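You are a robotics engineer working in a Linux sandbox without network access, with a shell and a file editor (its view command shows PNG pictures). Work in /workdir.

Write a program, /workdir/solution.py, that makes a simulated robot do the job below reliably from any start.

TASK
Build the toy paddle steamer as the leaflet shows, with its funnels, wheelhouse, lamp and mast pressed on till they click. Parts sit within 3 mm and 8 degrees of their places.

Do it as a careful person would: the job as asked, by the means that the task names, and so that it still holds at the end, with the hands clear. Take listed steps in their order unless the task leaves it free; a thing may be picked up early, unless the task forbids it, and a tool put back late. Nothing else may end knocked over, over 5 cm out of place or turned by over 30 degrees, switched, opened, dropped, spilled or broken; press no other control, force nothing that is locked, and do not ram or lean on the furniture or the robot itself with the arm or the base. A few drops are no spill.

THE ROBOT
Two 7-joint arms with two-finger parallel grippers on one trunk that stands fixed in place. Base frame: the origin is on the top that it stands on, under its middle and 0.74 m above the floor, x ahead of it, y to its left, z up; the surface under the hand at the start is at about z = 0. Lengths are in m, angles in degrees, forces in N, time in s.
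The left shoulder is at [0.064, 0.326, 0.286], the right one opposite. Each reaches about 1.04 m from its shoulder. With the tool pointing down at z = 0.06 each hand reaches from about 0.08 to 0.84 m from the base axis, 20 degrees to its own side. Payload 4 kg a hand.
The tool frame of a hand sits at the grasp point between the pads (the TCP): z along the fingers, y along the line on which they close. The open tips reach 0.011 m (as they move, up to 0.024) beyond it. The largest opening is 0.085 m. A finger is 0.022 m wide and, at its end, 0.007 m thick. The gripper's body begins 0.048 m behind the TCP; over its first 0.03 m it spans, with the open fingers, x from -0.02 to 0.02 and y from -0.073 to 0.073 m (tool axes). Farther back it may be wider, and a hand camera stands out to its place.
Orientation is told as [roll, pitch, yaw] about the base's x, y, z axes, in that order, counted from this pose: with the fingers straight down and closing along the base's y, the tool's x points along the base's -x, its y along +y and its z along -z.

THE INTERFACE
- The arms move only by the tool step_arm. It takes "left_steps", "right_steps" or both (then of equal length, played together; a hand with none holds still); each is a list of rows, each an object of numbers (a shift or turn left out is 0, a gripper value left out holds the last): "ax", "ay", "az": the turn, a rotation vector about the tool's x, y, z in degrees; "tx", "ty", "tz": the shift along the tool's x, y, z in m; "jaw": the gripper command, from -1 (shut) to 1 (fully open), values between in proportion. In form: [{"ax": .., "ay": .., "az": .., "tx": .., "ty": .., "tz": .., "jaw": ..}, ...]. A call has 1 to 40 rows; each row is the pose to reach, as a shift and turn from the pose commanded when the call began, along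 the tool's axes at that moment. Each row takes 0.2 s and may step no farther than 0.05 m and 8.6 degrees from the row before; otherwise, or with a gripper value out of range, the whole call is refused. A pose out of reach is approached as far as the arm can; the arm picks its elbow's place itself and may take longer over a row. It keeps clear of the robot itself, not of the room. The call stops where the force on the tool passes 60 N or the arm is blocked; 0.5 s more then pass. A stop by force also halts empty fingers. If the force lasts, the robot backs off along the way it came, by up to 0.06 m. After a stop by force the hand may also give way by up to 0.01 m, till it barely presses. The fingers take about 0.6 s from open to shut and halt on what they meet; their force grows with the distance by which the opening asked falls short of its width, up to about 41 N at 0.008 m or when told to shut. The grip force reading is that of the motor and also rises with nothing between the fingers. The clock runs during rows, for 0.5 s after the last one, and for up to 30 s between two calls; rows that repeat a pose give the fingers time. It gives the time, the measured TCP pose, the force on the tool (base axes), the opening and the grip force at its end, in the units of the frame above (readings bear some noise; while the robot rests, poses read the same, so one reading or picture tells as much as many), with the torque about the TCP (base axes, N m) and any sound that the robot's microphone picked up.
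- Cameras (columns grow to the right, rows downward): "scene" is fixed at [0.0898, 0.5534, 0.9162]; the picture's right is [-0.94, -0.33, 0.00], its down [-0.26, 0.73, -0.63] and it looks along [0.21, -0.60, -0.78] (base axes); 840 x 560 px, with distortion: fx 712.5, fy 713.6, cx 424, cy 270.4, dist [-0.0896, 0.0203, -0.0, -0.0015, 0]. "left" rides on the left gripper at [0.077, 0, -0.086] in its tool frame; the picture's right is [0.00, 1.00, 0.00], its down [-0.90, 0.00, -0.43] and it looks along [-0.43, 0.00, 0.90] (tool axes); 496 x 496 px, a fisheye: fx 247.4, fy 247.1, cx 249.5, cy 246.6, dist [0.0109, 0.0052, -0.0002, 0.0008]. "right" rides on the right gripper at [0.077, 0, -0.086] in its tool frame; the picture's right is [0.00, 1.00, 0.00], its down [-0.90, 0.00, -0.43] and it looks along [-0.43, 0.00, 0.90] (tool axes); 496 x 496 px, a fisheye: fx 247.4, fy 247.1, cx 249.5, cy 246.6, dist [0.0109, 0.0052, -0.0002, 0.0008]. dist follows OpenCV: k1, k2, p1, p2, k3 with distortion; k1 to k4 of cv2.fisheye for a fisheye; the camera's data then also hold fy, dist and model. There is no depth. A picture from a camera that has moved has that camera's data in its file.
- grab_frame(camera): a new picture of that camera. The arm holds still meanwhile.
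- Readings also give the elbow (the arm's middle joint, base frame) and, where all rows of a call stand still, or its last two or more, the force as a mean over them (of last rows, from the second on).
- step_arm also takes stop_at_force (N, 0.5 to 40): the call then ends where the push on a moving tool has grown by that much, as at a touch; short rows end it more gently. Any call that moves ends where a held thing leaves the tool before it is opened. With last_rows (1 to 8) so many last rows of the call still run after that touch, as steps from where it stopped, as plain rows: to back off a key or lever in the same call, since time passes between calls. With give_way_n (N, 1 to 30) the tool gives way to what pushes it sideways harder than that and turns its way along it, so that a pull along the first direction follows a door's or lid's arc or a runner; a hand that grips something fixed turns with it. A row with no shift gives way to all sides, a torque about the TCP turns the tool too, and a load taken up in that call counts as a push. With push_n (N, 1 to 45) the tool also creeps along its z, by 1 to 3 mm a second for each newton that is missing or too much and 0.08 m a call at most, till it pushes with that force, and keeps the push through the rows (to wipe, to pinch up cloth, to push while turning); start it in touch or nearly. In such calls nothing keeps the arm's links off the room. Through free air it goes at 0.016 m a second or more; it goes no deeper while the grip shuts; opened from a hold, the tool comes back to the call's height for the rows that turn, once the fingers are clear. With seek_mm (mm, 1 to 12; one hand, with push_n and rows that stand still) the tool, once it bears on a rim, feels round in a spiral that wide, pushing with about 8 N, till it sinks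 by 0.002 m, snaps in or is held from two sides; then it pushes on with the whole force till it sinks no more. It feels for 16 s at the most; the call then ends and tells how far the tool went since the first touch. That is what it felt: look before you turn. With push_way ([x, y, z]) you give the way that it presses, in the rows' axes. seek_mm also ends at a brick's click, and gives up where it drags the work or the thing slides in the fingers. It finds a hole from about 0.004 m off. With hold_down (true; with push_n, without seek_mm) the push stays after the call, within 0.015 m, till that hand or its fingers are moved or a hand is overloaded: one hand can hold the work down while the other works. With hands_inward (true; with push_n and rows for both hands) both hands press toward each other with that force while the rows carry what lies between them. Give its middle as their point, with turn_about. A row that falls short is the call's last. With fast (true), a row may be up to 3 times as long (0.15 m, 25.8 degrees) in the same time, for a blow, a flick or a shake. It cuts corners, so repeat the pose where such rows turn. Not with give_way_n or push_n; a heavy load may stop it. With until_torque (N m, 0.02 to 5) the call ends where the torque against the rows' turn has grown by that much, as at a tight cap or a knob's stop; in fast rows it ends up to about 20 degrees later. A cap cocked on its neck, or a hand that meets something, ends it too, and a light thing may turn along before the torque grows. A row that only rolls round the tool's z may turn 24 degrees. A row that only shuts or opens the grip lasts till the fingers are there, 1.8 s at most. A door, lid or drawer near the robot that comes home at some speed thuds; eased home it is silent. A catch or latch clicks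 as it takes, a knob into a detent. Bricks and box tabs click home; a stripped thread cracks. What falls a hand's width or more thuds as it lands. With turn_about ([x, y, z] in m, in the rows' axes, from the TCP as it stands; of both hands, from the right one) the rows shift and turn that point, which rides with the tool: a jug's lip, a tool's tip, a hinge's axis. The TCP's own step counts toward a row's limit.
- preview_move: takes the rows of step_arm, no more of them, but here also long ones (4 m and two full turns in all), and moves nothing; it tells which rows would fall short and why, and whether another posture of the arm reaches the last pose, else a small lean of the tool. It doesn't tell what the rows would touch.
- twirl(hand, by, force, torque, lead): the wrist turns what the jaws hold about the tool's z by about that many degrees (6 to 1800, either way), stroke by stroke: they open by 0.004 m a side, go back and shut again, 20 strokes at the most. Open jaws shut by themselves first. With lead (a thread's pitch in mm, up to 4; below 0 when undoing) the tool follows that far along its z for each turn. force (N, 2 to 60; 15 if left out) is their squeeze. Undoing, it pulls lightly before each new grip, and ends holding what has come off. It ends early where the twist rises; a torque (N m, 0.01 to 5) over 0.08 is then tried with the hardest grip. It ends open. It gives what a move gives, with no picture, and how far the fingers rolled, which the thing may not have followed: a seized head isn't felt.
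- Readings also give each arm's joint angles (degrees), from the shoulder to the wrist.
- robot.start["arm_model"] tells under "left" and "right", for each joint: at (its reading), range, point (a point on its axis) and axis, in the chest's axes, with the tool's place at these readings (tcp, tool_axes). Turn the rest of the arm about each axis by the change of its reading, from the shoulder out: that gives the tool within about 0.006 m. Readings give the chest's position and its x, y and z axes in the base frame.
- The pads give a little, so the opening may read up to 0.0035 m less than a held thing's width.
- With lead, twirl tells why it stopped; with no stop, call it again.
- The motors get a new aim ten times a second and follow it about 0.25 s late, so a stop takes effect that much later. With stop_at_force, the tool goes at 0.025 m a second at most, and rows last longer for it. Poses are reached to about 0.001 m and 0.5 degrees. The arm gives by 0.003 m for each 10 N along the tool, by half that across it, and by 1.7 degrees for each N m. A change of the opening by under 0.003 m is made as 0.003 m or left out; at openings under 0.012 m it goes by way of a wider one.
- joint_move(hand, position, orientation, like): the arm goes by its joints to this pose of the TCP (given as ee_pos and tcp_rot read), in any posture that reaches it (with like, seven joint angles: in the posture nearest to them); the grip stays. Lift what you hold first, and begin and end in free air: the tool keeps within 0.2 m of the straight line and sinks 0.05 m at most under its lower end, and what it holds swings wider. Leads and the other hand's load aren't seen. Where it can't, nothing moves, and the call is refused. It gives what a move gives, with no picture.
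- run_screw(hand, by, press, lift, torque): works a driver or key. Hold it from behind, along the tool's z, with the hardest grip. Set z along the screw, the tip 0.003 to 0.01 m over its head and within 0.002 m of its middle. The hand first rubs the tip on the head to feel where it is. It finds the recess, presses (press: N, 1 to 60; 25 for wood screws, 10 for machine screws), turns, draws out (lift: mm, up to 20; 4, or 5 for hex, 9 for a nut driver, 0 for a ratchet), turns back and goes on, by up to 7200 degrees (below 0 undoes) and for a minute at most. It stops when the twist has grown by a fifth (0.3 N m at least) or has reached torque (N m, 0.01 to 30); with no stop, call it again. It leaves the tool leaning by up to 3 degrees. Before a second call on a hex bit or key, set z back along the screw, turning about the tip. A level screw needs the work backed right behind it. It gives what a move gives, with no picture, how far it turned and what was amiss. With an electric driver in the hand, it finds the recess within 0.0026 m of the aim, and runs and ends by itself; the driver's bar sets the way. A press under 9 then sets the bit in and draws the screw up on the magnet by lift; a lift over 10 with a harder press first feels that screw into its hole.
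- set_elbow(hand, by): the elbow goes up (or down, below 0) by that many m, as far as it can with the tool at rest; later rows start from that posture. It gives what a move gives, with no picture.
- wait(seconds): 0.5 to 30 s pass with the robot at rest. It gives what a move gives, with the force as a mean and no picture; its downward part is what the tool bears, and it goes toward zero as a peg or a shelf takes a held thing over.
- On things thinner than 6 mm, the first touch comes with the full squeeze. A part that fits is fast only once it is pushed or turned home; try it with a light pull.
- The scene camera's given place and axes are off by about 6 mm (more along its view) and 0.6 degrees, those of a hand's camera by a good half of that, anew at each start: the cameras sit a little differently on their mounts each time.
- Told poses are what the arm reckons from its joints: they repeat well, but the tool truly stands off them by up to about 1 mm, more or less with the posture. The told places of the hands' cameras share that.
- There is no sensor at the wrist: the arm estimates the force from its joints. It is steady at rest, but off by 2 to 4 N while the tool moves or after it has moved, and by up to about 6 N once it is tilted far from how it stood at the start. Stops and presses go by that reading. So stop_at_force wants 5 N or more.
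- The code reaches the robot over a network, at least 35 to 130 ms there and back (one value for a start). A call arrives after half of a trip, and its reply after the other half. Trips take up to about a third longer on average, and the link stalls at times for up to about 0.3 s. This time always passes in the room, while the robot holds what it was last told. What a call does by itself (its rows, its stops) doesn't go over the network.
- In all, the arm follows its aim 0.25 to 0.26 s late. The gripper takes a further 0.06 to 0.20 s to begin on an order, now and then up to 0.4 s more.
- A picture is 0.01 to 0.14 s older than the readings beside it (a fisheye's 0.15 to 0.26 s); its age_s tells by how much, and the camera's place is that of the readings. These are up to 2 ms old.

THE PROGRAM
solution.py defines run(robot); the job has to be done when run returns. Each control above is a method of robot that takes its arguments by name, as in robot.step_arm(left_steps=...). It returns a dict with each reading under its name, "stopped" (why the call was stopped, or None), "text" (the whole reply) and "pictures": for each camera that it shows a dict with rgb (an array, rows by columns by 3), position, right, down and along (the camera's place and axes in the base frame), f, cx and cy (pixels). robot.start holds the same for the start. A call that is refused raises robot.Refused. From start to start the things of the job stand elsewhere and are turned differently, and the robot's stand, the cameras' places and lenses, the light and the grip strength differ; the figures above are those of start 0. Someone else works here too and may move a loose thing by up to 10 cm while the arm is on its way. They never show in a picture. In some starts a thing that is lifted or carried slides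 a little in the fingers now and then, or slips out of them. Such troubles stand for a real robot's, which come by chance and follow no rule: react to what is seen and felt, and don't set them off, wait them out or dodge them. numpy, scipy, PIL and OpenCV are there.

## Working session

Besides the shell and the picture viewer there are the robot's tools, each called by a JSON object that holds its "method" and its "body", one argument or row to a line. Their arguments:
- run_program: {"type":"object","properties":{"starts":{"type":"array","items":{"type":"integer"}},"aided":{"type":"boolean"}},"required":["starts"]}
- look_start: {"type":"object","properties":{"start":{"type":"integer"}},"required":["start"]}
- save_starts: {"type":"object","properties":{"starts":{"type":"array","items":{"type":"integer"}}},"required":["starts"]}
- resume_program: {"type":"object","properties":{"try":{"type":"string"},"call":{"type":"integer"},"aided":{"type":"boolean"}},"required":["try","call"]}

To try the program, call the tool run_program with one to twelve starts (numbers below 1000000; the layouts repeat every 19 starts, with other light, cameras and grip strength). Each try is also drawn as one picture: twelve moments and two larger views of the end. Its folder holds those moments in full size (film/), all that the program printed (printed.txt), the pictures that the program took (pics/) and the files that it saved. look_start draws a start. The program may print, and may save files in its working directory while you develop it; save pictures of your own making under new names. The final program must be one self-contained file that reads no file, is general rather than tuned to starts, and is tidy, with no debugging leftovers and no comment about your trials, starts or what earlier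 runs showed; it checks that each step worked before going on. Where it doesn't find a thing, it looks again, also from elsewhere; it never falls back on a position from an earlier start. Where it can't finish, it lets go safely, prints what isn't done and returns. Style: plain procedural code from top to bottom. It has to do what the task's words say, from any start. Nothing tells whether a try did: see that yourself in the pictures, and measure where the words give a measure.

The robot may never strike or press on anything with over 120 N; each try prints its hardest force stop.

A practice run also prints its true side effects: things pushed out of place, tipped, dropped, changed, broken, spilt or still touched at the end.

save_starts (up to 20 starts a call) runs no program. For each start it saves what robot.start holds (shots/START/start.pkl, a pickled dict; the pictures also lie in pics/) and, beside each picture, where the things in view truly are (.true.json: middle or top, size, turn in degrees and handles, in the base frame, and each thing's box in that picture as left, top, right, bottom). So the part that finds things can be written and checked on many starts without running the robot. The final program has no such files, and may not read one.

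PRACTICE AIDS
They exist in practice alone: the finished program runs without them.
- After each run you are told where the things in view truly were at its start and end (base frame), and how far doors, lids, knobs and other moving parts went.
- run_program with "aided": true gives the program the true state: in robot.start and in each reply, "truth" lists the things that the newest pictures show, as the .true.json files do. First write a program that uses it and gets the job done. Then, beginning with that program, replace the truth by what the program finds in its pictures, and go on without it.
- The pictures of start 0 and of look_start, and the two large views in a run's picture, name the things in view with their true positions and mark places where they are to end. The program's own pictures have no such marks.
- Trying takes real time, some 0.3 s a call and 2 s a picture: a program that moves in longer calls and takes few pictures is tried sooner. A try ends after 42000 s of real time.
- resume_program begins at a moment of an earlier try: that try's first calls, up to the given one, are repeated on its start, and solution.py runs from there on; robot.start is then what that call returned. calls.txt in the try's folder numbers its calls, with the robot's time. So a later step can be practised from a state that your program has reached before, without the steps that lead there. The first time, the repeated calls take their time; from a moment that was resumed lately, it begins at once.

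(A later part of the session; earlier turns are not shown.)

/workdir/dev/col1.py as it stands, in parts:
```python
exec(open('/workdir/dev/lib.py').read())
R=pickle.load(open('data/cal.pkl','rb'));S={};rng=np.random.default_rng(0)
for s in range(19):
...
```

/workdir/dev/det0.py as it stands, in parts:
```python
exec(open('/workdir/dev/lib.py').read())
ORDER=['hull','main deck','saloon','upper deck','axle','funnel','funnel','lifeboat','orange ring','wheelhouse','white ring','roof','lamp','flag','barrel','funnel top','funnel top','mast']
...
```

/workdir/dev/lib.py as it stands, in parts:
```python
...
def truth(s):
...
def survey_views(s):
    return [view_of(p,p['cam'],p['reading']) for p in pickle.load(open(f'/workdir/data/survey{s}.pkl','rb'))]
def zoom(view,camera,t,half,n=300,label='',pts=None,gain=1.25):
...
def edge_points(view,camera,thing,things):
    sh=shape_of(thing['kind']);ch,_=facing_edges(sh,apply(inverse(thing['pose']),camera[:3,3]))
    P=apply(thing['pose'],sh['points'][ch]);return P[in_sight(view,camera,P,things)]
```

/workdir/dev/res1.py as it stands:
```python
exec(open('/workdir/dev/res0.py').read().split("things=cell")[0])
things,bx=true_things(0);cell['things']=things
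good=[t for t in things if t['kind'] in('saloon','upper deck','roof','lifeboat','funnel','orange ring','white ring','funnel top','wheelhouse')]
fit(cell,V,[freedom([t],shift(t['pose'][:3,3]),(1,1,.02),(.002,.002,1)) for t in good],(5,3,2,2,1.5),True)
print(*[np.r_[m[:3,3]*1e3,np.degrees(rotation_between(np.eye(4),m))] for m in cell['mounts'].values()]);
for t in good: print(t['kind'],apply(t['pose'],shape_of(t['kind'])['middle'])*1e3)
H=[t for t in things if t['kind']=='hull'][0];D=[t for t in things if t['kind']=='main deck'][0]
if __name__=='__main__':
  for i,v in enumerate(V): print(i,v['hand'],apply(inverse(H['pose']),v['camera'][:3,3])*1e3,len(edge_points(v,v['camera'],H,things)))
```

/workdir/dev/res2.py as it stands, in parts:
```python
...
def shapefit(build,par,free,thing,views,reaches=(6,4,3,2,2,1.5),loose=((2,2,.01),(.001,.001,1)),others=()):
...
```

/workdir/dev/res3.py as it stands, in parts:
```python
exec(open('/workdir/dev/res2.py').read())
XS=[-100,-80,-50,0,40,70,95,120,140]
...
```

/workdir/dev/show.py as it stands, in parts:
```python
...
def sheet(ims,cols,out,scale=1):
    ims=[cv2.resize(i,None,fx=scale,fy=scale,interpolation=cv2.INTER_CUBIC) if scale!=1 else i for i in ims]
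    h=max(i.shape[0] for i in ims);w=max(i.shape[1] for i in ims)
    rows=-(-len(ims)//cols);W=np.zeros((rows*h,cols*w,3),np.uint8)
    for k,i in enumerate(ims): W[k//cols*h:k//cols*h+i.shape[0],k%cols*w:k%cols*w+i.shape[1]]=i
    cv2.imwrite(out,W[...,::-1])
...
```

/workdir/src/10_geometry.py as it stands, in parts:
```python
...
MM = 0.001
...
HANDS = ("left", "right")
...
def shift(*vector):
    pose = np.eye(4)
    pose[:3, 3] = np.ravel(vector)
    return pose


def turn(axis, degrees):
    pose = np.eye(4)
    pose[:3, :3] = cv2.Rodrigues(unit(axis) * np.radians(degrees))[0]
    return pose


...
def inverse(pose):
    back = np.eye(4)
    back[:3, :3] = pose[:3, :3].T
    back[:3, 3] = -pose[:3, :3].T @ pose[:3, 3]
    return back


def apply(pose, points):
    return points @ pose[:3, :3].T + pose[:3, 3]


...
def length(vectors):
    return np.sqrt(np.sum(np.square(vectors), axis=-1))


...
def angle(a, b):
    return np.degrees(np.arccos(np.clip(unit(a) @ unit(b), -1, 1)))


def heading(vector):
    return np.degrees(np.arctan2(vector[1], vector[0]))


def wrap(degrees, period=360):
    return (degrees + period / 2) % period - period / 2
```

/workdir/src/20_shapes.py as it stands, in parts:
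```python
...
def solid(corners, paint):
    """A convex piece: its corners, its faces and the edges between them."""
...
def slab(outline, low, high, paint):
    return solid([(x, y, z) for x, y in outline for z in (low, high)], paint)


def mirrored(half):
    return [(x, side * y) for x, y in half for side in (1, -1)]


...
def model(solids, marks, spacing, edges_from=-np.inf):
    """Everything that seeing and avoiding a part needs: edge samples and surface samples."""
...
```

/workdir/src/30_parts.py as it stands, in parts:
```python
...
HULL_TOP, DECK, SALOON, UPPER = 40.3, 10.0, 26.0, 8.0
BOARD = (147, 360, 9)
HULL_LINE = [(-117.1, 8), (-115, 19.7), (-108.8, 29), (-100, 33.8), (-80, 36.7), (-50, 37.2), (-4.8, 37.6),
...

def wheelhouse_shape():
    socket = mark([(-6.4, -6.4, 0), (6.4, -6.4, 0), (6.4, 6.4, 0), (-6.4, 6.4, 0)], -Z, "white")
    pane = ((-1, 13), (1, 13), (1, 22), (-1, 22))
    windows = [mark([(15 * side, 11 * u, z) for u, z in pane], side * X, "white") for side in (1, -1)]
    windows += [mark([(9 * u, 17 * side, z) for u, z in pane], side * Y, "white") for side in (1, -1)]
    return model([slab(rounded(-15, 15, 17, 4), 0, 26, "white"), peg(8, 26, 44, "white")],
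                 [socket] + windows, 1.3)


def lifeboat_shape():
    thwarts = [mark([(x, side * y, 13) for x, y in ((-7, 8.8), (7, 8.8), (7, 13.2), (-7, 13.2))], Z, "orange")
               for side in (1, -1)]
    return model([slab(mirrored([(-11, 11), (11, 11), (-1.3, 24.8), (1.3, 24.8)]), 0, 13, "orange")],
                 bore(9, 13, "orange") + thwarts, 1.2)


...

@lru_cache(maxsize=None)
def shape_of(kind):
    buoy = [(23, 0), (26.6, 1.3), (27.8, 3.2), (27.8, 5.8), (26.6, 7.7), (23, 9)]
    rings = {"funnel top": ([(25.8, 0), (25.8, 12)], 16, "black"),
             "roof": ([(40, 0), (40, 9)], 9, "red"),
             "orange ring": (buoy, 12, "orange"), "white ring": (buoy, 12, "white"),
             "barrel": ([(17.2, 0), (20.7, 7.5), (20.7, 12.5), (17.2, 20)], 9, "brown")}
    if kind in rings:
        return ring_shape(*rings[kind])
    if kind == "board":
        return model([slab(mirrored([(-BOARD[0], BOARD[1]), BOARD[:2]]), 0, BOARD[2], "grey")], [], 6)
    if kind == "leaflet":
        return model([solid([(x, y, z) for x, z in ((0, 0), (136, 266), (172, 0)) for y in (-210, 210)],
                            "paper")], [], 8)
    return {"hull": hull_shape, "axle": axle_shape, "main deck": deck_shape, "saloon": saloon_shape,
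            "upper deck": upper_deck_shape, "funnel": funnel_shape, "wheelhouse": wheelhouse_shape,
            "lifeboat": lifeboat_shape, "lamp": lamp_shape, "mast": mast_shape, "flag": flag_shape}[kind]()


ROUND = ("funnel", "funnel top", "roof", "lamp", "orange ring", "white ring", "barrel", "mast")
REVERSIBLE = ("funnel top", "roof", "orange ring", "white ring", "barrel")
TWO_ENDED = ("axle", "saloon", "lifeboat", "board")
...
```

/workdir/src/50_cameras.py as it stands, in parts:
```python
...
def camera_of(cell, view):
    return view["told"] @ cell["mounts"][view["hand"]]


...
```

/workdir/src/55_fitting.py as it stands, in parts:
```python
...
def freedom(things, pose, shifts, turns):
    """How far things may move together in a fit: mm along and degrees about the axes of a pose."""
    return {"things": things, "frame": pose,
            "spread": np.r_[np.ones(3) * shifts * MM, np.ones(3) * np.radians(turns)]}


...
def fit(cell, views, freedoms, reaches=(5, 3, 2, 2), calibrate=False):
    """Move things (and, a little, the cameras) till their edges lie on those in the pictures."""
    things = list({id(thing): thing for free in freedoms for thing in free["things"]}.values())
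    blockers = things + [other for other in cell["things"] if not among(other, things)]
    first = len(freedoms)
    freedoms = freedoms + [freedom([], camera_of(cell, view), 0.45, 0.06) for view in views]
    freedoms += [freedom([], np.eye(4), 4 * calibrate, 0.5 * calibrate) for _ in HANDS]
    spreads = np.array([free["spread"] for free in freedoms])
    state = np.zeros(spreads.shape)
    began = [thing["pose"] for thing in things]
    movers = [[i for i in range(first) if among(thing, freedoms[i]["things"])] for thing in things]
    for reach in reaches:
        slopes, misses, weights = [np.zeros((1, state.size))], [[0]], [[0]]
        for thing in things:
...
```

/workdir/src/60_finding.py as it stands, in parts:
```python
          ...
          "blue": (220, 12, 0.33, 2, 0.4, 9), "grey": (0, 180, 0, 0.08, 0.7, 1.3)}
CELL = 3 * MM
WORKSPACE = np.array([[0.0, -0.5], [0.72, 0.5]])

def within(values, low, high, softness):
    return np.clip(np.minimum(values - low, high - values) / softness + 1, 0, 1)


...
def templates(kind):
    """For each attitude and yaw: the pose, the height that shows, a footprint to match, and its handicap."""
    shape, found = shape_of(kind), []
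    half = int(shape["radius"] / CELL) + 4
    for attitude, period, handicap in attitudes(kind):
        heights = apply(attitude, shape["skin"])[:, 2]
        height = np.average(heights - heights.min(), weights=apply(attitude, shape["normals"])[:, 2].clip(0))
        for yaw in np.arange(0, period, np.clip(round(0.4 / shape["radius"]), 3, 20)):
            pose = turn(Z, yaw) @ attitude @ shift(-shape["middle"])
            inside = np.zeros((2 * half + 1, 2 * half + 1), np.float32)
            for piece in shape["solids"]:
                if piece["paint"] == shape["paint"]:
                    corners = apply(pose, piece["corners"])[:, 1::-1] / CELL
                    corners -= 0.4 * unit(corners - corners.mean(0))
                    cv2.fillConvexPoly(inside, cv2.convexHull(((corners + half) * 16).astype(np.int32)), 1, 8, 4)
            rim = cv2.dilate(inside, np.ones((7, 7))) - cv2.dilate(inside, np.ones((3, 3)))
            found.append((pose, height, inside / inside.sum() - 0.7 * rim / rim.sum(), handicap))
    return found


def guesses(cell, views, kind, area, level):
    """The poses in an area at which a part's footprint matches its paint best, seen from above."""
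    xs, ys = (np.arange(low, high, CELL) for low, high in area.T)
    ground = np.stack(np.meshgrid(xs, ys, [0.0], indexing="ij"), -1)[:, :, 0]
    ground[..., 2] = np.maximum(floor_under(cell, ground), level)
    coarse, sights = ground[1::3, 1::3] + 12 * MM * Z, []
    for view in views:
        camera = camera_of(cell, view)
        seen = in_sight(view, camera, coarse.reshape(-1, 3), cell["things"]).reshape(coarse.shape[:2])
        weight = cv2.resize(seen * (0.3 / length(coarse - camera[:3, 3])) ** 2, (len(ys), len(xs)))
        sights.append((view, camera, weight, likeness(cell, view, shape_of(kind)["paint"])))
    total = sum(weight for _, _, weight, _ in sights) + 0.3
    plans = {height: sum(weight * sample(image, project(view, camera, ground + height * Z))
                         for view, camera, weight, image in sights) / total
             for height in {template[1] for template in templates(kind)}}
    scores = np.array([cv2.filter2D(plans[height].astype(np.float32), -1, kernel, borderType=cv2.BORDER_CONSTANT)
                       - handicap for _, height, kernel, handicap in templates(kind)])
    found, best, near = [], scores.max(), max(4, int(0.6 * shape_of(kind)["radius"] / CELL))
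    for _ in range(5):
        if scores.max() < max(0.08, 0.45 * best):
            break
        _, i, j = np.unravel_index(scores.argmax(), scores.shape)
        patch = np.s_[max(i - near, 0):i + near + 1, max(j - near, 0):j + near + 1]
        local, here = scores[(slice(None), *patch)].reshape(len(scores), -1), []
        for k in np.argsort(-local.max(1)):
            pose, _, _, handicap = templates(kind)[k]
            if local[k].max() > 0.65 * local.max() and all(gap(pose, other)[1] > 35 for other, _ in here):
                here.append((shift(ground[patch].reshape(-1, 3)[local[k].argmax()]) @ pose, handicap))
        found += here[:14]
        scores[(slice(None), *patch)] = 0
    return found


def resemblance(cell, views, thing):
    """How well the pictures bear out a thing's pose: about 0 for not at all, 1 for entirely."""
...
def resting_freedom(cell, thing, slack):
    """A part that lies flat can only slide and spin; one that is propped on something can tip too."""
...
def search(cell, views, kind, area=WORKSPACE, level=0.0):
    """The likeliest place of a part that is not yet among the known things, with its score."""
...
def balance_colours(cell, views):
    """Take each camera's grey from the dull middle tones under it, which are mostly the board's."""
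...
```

View /workdir/pics/a.png

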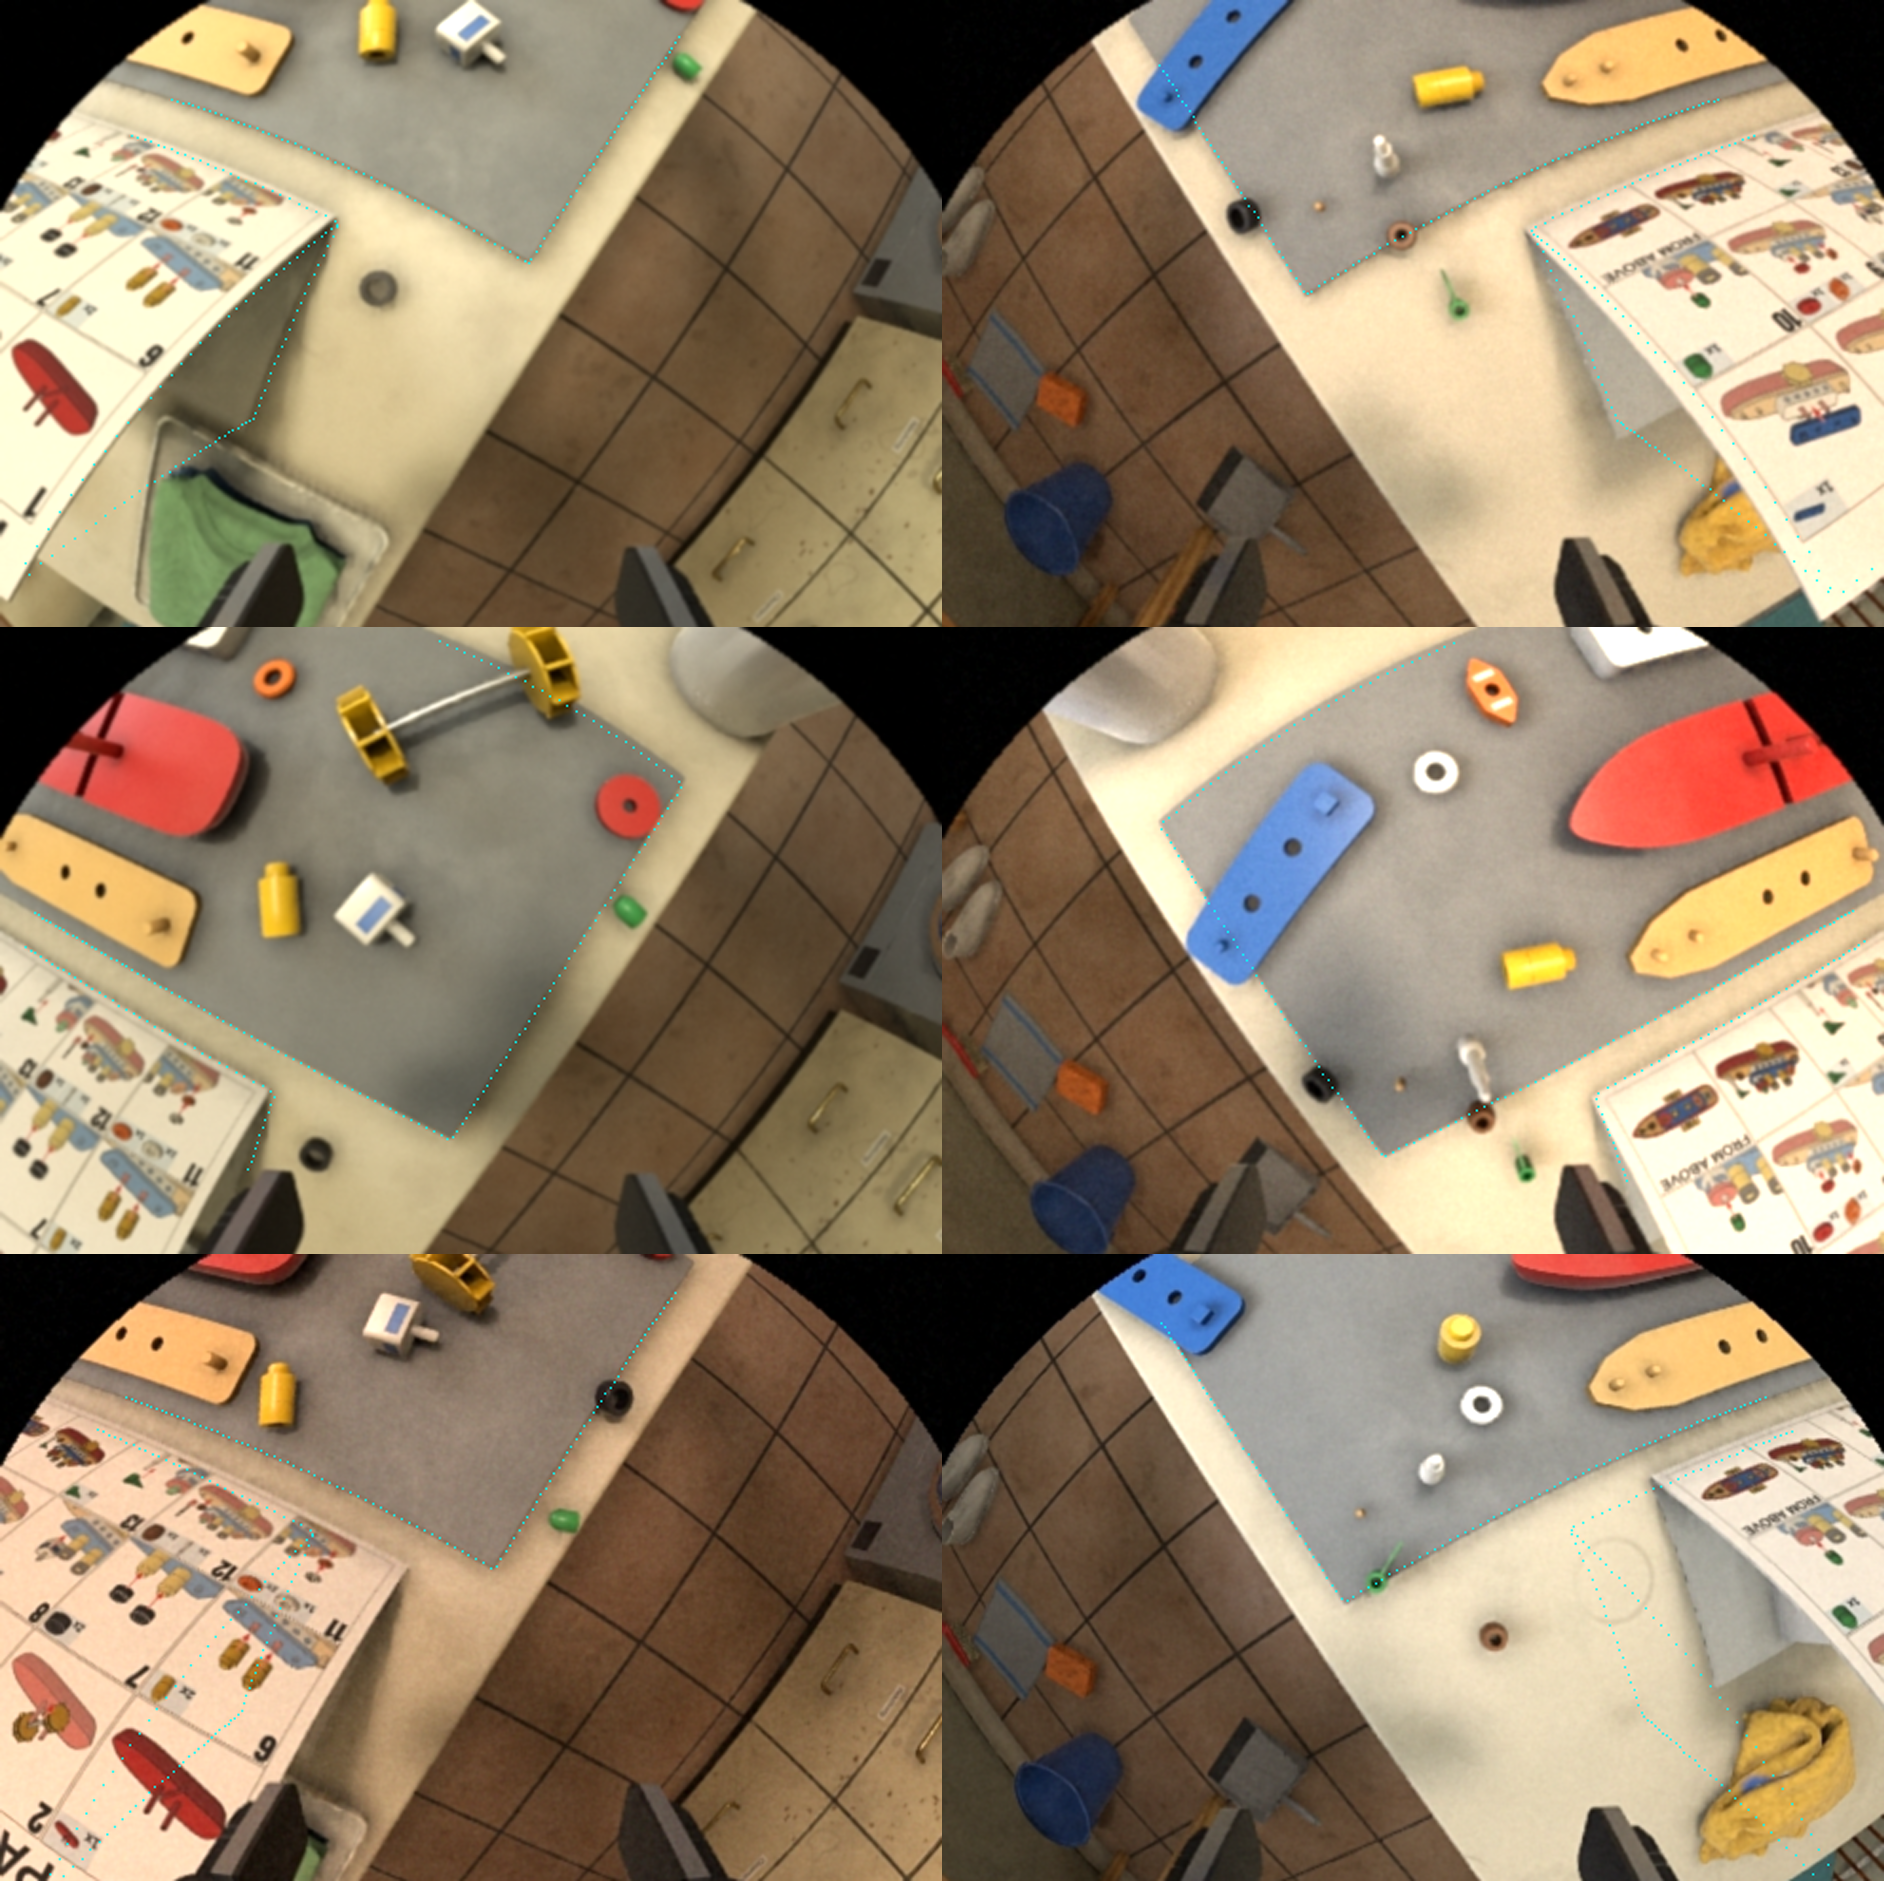

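```bash
cd /workdir; python3 - <<'E'
s=open('src/60_finding.py').read()
s=s.replace('CELL = 3 * MM\n','')
s=s.replace('''@lru_cache(maxsize=None)
def templates(kind):''','''def grid_step(kind):
    return max(2.5 * MM, shape_of(kind)["radius"] / 20)


@lru_cache(maxsize=None)
def templates(kind):''')
s=s.replace('''    shape, found = shape_of(kind), []
    half = int(shape["radius"] / CELL) + 4''','''    shape, step, found = shape_of(kind), grid_step(kind), []
    half = int(shape["radius"] / step) + 4''').replace('[:, 1::-1] / CELL','[:, 1::-1] / step').replace('np.clip(round(0.4 / shape["radius"]), 3, 20)','round(80 * step / shape["radius"])')
s=s.replace('np.arange(low, high, CELL)','np.arange(low, high, grid_step(kind))').replace('["radius"] / CELL))','["radius"] / grid_step(kind)))')
s=s.replace('''here.append((shift(ground[patch].reshape(-1, 3)[local[k].argmax()]) @ pose, handicap))''','''spot = ground[patch].reshape(-1, 3)[local[k].argmax()]
                here.append((shift(spot) @ pose, handicap + 0.2 * (best - local[k].max())))''')
s=s.replace('''pose, _, _, handicap = templates(kind)[k]''','''pose, _, _, handicap = templates(kind)[k]''')
s+='''def find_leaflet(cell, views):
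    """The leaflet stands somewhere along the board's far side."""
    tries = [{"kind": "leaflet", "pose": cell["board"]["pose"] @ shift(0.185, y, 0)} for y in np.arange(-0.16, 0.2, 0.012)]
    for leaflet in tries:
        fit(cell, views, [freedom([leaflet], leaflet["pose"], (3, 6, 0), (0, 0, 0.3))], (6, 3))
    return max(tries, key=lambda leaflet: leaflet["matched"] / (leaflet["shown"] + 100))


'''
open('src/60_finding.py','w').write(s)
s=open('src/55_fitting.py').read()
s=s.replace('camera_of(cell, view), 0.45, 0.06)','camera_of(cell, view), cell["slack"], cell["slack"] / 8)')
open('src/55_fitting.py','w').write(s)
E
sed -i 's/BOARD = (147, 360, 9)/BOARD = (145, 360, 9)/' src/30_parts.py
cat > dev/leaf.py <<'E'
src=open('/workdir/dev/res2.py').read()
exec(open('/workdir/dev/lib.py').read());exec(src[src.index('_shape='):])
R=pickle.load(open('data/cal.pkl','rb'))
for s in (0,8,9):
    cell,bx=R[s];cell['slack']=.1;V=survey_views(s)
    L=dict(kind='leaflet',pose=shift(bx+.186,0,0));B=dict(kind='board',pose=shift(bx,-.02,0))
    shapefit(lambda p:model([solid([(x,y,z) for x,z in((0,0),(p['x'],p['z']),(p['x']+1,p['z']-1),(1,0)) for y in(-p['w'],p['w'])],'p')],[],6),dict(x=130,z=270,w=210),['x','z','w'],L,V,(8,8,6,6,4,4,3,3,2,2))
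    shapefit(lambda p:model([slab(mirrored([(-p['x'],p['y']),(p['x'],p['y'])]),0,p['z'],'g')],[],6),dict(x=145,y=360,z=9),['x','y','z'],B,V,(3,2))
E
OMP_NUM_THREADS=1 python3 dev/leaf.py | awk 'NR%12==10||NR%12==0'
```

```text
{'x': 150.4, 'z': 263.5, 'w': 207.9} [537.85   1.1    0.01] -1.43 [0.5  0.75]
{'x': 146.6, 'y': 360.5, 'z': 8.2} [359.09 -20.46   0.  ] -0.0 [0.25 0.5 ]
{'x': 140.6, 'z': 269.3, 'w': 206.5} [493.01  -2.77   0.01] -0.04 [0.75 1.25]
{'x': 146.5, 'y': 360.3, 'z': 8.6} [308.45 -20.25   0.  ] -0.09 [0.25 0.75]
{'x': 138.5, 'z': 269.7, 'w': 208.8} [487.33  -4.74  -0.  ] 0.35 [0.75 1.  ]
{'x': 145.8, 'y': 359.9, 'z': 8.5} [308.64 -20.17  -0.  ] -0.03 [0.25 0.5 ]
```

```bash
cd /workdir; sed -i 's/BOARD = (145, 360, 9)/BOARD = (146, 360, 9)/; s/((0, 0), (136, 266), (172, 0)) for y in (-210, 210)/((0, 0), (142, 270), (178, 0)) for y in (-209, 209)/' src/30_parts.py
cat > dev/det1.py <<'E'
exec(open('/workdir/dev/lib.py').read())
ORDER=['hull','main deck','saloon','upper deck','axle','funnel','funnel','lifeboat','orange ring','wheelhouse','white ring','roof','lamp','flag','barrel','funnel top','funnel top','mast']
def true_err(t,T):
    k=t['kind'];c=apply(t['pose'],shape_of(k)['middle']);Q=[q for q in T if q['kind']==k or ('ring' in k and 'ring' in q['kind'])]
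    if not Q: return 0,0,0
    q=min(Q,key=lambda q:length(c-q['centre']));tilt=angle(t['pose'][:3,2],Z);qt=q['tilt'];dy=0
    if k in REVERSIBLE: tilt=min(tilt,180-tilt);qt=min(qt,180-qt)
    if k=='axle': tilt=abs(90-angle(t['pose'][:3,1],Z))
    if qt==90 and k!='barrel': dy=wrap(heading(t['pose'][:3,2])-q['yaw']+(90 if k=='funnel' else 0))
    elif k not in ROUND and qt<45: dy=wrap(heading(t['pose'][:3,0])-q['yaw'],180 if k in TWO_ENDED else 360)
    return length(c-q['centre'])*1e3,tilt-qt,dy
def start_cell(V):
    cell=dict(things=[],board=None,greys={},mounts={h:np.eye(4) for h in HANDS},slack=4,log=[])
    balance_colours(cell,V[2:])
    b=cell['board']=search(cell,V,'board')
    if b['pose'][0,0]<0: b['pose']=b['pose']@turn(Z,180)
    for k in ORDER[:3]: cell['things'].append(search(cell,V[6:],k))
    cell['slack']=.45
    fit(cell,V,[resting_freedom(cell,t,5) for t in cell['things']],(12,8,5,3,2,2),True)
    fit(cell,V,[freedom([b],b['pose'],(5,5,0),(0,0,2))],(8,4,2))
    cell['things'].append(find_leaflet(cell,V[:4]))
    for t in cell['things'][:3]: t['score']=resemblance(cell,t['views'],t)
    return cell
if __name__=='__main__':
  for s in map(int,sys.argv[1:]):
    t0=time.time();V=survey_views(s);T=truth(s);cell=start_cell(V);b=cell['board'];L=cell['things'][-1]
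    T+=[dict(kind='hull',centre=b['pose'][:3,3]+[-.002,-.0065,.059],tilt=0,yaw=-90),dict(kind='mast',centre=b['pose'][:3,3]+[.098,-.26,.05],tilt=0,yaw=0)]
    print('START',s,b['pose'][:2,3]*1e3,round(b['score'],2),'leaf',(inverse(b['pose'])@L['pose'])[:2,3]*1e3,round(L['matched']/L['shown'],2),round(time.time()-t0,1));ims=[];line=''
    for i,k in enumerate(ORDER):
        if i>2: cell['log']=[];t=search(cell,V[:6],k)
        else: t=cell['things'][i]
        if 'pose' not in t: print('  none',k);continue
        if i>2: cell['things'].append(t)
        e=true_err(t,T);wrong=max([q['score'] for q in cell['log'] if q['kind']==k and true_err(q,T)[0]>20]+[0])
        line+=f"{k[:4]} {t['score']*100:.0f}/{wrong*100:.0f} "
        if e[0]>2.5 or abs(e[1])>5 or abs(e[2])>6: print('  BAD',k,np.round(e,1),round(t['score'],2),t['marks'],[(round(q['score'],2),np.round(true_err(q,T))) for q in sorted(cell['log'],key=lambda q:sum(np.abs(true_err(q,T))))[:1]])
        v=t['views'][0];ims.append(zoom(v,camera_of(cell,v),apply(t['pose'],shape_of(k)['middle']),shape_of(k)['radius']*1.2,200,k,[edge_points(v,camera_of(cell,v),t,cell['things'])]))
    print(' ',line,round(time.time()-t0));sheet(ims,9,f'pics/det{s}.png')
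E
export OMP_NUM_THREADS=1; (python3 dev/det1.py 0 1 2 3 4 > /tmp/a.txt &  python3 dev/det1.py 5 6 7 8 9 >/tmp/b.txt; wait); cat /tmp/a.txt /tmp/b.txt | sed 's/np.float64//g;s/array//g'
```

```text
START 0 [351.44 -20.45] 0.36 leaf [186.82  21.62] 0.3 10.8
  BAD hull [ 6.  0. -0.] 0.7 [0.69 1.   0.32] [((0.36), ([0, 0, 0]))]
  BAD upper deck [  9.3 178.5 179.5] 0.9 [0.83 0.98 0.  ] [((0.81), ([ 1.,  1., -0.]))]
  BAD axle [ 4.3  0.  -3.1] 0.51 [0.37 0.86 0.23] [((0.51), ([ 4.,  0., -3.]))]
  BAD roof [2.7 7.9 0. ] 0.93 [0.8  0.97 0.  ] [((0.93), ([3., 8., 0.]))]
  BAD mast [460.6  88.9   0. ] 0.55 [0.48 0.63 0.12] [((0.15), ([177.,   6.,   0.]))]
  hull 70/15 main 83/49 salo 96/46 uppe 90/44 axle 51/25 funn 86/57 funn 85/58 life 90/45 oran 81/1 whee 81/30 whit 84/18 roof 93/0 lamp 87/53 flag 72/53 barr 84/19 funn 69/28 funn 69/28 mast 55/55  45
START 1 [351.35 -26.78] 0.46 leaf [183.96 102.75] 0.6 7.9
  BAD hull [ 9.2  0.  -0. ] 0.73 [0.74 0.99 0.31] [((0.46), ([0, 0, 0]))]
  BAD upper deck [ 10.1 179.9 180. ] 0.88 [0.8  0.96 0.  ] [((0.81), ([ 2.,  0., -0.]))]
  BAD axle [4.3 0.  0.3] 0.52 [0.42 0.83 0.31] [((0.52), ([4., 0., 0.]))]
  BAD funnel [   2.    -0.  -178.9] 0.6 [0.48 0.89 0.2 ] [((0.5), ([ 4., -0., -5.]))]
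  BAD roof [2.  5.7 0. ] 0.92 [0.77 0.96 0.  ] [((0.92), ([2., 6., 0.]))]
  BAD lamp [  0.7   0.  -89.6] 0.96 [0.84 0.89 0.  ] [((0.56), ([  1.,   0., -24.]))]
  BAD flag [  21.5  164.8 -154.5] 0.62 [0.49 0.73 0.03] [((0.4), ([ 16.,   3., -41.]))]
  BAD mast [473.7  90.8   0. ] 0.55 [0.45 0.81 0.24] [((0.03), ([280.,   0.,   0.]))]
  hull 73/24 main 79/54 salo 87/37 uppe 88/46 axle 52/23 funn 80/48 funn 60/48 life 92/43 oran 89/41 whee 80/29 whit 83/42 roof 92/0 lamp 96/61 flag 62/62 barr 92/16 funn 85/30 funn 85/30 mast 55/55  33
START 2 [308.39 -19.84] 0.57 leaf [183.28  -2.36] 0.23 9.0
  BAD main deck [ 22.  179.9   0. ] 0.97 [0.85 0.97 0.  ] [((0.57), ([0, 0, 0]))]
  BAD upper deck [  9.4 179.4  -0.4] 0.87 [0.79 0.98 0.01] [((0.8), ([ 1.,  0., -0.]))]
  BAD axle [ 4.2  0.  -1.1] 0.5 [0.39 0.93 0.31] [((0.5), ([ 4.,  0., -1.]))]
  BAD lamp [ 0.7  0.  65.6] 0.82 [0.64 0.93 0.  ] [((0.51), ([  3.,  -0., -39.]))]
  BAD mast [368.6  91.    0. ] 0.41 [0.32 0.65 0.22] [((0.16), ([104.,   0.,   0.]))]
  hull 76/15 main 97/97 salo 90/42 uppe 87/38 axle 50/32 funn 84/51 funn 80/52 life 88/49 oran 80/3 whee 82/26 whit 87/36 roof 88/0 lamp 82/62 flag 81/60 barr 85/22 funn 71/31 funn 71/31 mast 41/41  39
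START 3 [351.35 -20.44] 0.41 leaf [186.23 -27.64] 0.47 8.0
  BAD hull [ 5.9  0.  -0. ] 0.72 [0.72 0.99 0.32] [((0.41), ([0, 0, 0]))]
  BAD main deck [ 22.  179.8  -0.1] 0.93 [0.79 0.96 0.  ] [((0.41), ([0, 0, 0]))]
  BAD upper deck [  9.8 177.7  -0.2] 0.84 [0.73 0.98 0.  ] [((0.81), ([ 2.,  1., -0.]))]
  BAD wheelhouse [681.7  35.9 -66.4] 0.26 [0.12 0.7  0.33] [((0.23), ([113.,  -0.,  17.]))]
  BAD lamp [ 1.2 -2.3 -7.8] 0.95 [0.82 0.89 0.  ] [((0.95), ([ 1., -2., -8.]))]
  BAD mast [370.5  90.9   0. ] 0.45 [0.33 0.82 0.31] [((0.09), ([251.,   7.,   0.]))]
  hull 72/21 main 93/93 salo 91/42 uppe 84/45 axle 68/21 funn 86/52 funn 84/52 life 90/47 oran 87/39 whee 26/26 whit 85/22 roof 94/0 lamp 95/68 flag 82/59 barr 96/26 funn 80/29 funn 80/30 mast 45/45  35
START 4 [350.68 -20.7 ] 0.5 leaf [183.96 127.82] 0.39 7.6
  BAD hull [6.1 0.  0. ] 0.77 [0.79 1.   0.31] [((0.47), ([0, 0, 0]))]
  BAD upper deck [  9.9 179.6  -0. ] 0.89 [0.81 0.97 0.  ] [((0.8), ([ 2.,  0., -0.]))]
  BAD axle [4.5 0.  2.6] 0.62 [0.48 0.88 0.19] [((0.62), ([4., 0., 3.]))]
  BAD roof [2.5 1.1 0. ] 0.89 [0.74 0.94 0.  ] [((0.89), ([3., 1., 0.]))]
  BAD lamp [629.3 -90.   49.7] 0.74 [0.59 0.71 0.06] [((0.52), ([630.,   0.,  -7.]))]
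  BAD mast [406.9  91.5   0. ] 0.51 [0.44 0.69 0.24] [((0.03), ([285.,   0.,   0.]))]
  hull 77/22 main 86/50 salo 94/44 uppe 89/45 axle 62/15 funn 87/31 funn 84/31 life 92/47 oran 85/34 whee 86/23 whit 85/17 roof 89/0 lamp 74/74 flag 90/64 barr 88/20 funn 78/30 funn 78/30 mast 51/51  33
START 5 [309.05 -20.21] 0.34 leaf [183.48  30.44] 0.23 8.3
  BAD upper deck [  9.7 177.4   0.2] 0.92 [0.86 0.97 0.  ] [((0.84), ([2., 1., 0.]))]
  BAD axle [4.3 0.  0.9] 0.54 [0.41 0.84 0.24] [((0.54), ([4., 0., 1.]))]
  BAD wheelhouse [ 4.5 -8.   0. ] 0.43 [0.3  0.55 0.07] [((0.41), ([ 3., -8.,  0.]))]
  BAD mast [385.1  90.2   0. ] 0.41 [0.31 0.64 0.2 ] [((0.14), ([249.,   8.,   0.]))]
  hull 70/14 main 72/47 salo 84/41 uppe 92/47 axle 54/30 funn 89/42 funn 79/43 life 93/46 oran 81/3 whee 43/34 whit 86/32 roof 85/0 lamp 78/60 flag 77/56 barr 92/14 funn 77/22 funn 76/22 mast 41/41  32
START 6 [308.13 -19.18] 0.51 leaf [183.19  -2.67] 0.28 7.8
  BAD main deck [ 21.7 179.8   0.1] 0.89 [0.73 0.97 0.  ] [((0.51), ([0, 0, 0]))]
  BAD upper deck [  9.8 178.8 179.4] 0.93 [0.87 0.97 0.  ] [((0.83), ([ 1.,  1., -1.]))]
  BAD axle [ 3.8  4.8 -2.9] 0.53 [0.43 0.89 0.28] [((0.53), ([ 4.,  5., -3.]))]
  BAD wheelhouse [ 27.7 -56.    0. ] 0.45 [0.31 0.58 0.09] [((0.41), ([ 8., -7.,  0.]))]
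  BAD roof [0.5 5.  0. ] 0.93 [0.79 0.95 0.  ] [((0.93), ([1., 5., 0.]))]
  BAD lamp [  0.9   0.  -84.4] 0.85 [0.69 0.92 0.  ] [((0.6), ([  1.,  -0., -35.]))]
  BAD mast [331.5  91.    0. ] 0.37 [0.32 0.88 0.43] [((0.15), ([105.,   0.,   0.]))]
  hull 71/18 main 89/89 salo 86/42 uppe 93/49 axle 53/32 funn 81/53 funn 78/53 life 85/49 oran 80/1 whee 45/45 whit 86/28 roof 93/0 lamp 85/58 flag 64/51 barr 79/16 funn 81/37 funn 81/37 mast 37/37  45
START 7 [350.9  -19.49] 0.51 leaf [188.64  68.66] 0.36 10.2
  BAD hull [ 6.1  0.  -0. ] 0.77 [0.79 0.99 0.31] [((0.5), ([0, 0, 0]))]
  BAD upper deck [  8.7 180.   -0.2] 0.9 [0.83 0.98 0.  ] [((0.84), ([ 0.,  0., -0.]))]
  BAD axle [ 3.2  4.3 -0.1] 0.57 [0.48 0.66 0.19] [((0.57), ([ 3.,  4., -0.]))]
  BAD wheelhouse [570.4  34.9 147.1] 0.31 [0.16 0.72 0.31] [((0.17), ([564., -14., -28.]))]
  BAD lamp [ 0.7 -1.7 88.8] 0.89 [0.73 0.94 0.  ] [((0.56), ([  3.,   5., -24.]))]
  BAD flag [  18.9    4.6 -103.4] 0.64 [0.48 0.75 0.07] [((0.6), ([ 6., 33.,  5.]))]
  BAD mast [371.7  93.    0. ] 0.42 [0.32 0.84 0.33] [((0.01), ([272.,   0.,   0.]))]
  hull 77/25 main 84/45 salo 95/46 uppe 90/42 axle 57/37 funn 88/50 funn 87/50 life 86/47 oran 88/7 whee 31/31 whit 87/26 roof 85/0 lamp 89/61 flag 64/53 barr 98/25 funn 76/27 funn 76/27 mast 42/42  44
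START 8 [309.04 -20.15] 0.58 leaf [184.76 102.98] 0.38 8.2
  BAD upper deck [ 10.2 179.5  -0.4] 0.92 [0.86 0.98 0.  ] [((0.82), ([ 2.,  1., -0.]))]
  BAD axle [3.4 2.  0.6] 0.53 [0.36 0.92 0.2 ] [((0.53), ([3., 2., 1.]))]
  BAD lamp [ 0.4  0.  89. ] 0.9 [0.75 0.92 0.  ] [((0.55), ([  3.,  -0., -17.]))]
  BAD funnel top [  1.7 -27.1   0. ] 0.54 [0.34 0.83 0.15] [((0.54), ([  2., -27.,   0.]))]
  BAD funnel top [419.9  38.4   0. ] 0.26 [0.23 0.91 0.44] [((0.2), ([256.,   0.,   0.]))]
  BAD mast [386.8  92.2   0. ] 0.5 [0.42 0.72 0.26] [((0.12), ([141.,   4.,   0.]))]
  hull 75/21 main 80/37 salo 92/37 uppe 92/47 axle 53/30 funn 84/50 funn 83/50 life 75/51 oran 80/4 whee 78/23 whit 87/27 roof 89/0 lamp 90/70 flag 77/66 barr 88/26 funn 54/24 funn 26/26 mast 50/50  36
START 9 [308.61 -20.15] 0.52 leaf [184.52 -77.23] 0.2 9.1
  BAD upper deck [   8.5  168.  -179.8] 0.94 [0.89 0.97 0.  ] [((0.86), ([ 0., -0.,  0.]))]
  BAD axle [4.2 0.  3.1] 0.56 [0.41 0.79 0.2 ] [((0.56), ([4., 0., 3.]))]
  BAD barrel [ 1.  16.9  0. ] 0.74 [0.52 0.77 0.  ] [((0.74), ([ 1., 17.,  0.]))]
  BAD mast [386.  93.   0.] 0.45 [0.38 0.58 0.17] [((-0.0), ([307.,   0.,   0.]))]
  hull 73/29 main 85/54 salo 92/45 uppe 94/48 axle 56/32 funn 87/39 funn 84/47 life 88/49 oran 85/4 whee 86/35 whit 86/31 roof 90/0 lamp 88/62 flag 79/54 barr 74/19 funn 81/28 funn 81/28 mast 45/45  37
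```

```bash
cd /workdir; cat > dev/white.py <<'E'
exec(open('/workdir/dev/lib.py').read())
ims=[]
for s,ids in ((3,(0,1)),(7,(2,3)),(6,(2,5)),(8,(3,1))):
    V=survey_views(s);cell=dict(greys={});balance_colours(cell,V[2:])
    for i in ids:
        v=V[i];b=v['rgb']/cell['greys'][v['hand']]
        hue,tint,bright=cv2.split(cv2.cvtColor(b,cv2.COLOR_RGB2HSV))
        g=cv2.medianBlur(np.clip(b*90,1,255).astype('uint8'),61)/np.float32(90)
        d=length((b/g-1)@(TONES*[[1],[2.5],[2.5]]).T)
        m=within(d,.2,9,.13)*within(tint,0,.15,.05)*within(bright,.95,9,.2)
        ims+=[np.clip(b*100,0,255).astype('uint8')[:400],np.repeat((m*255).astype('uint8')[:400,:,None],3,2)]
sheet(ims,4,'pics/a.png')
E
python3 dev/white.py
```

```text
(no output)
```

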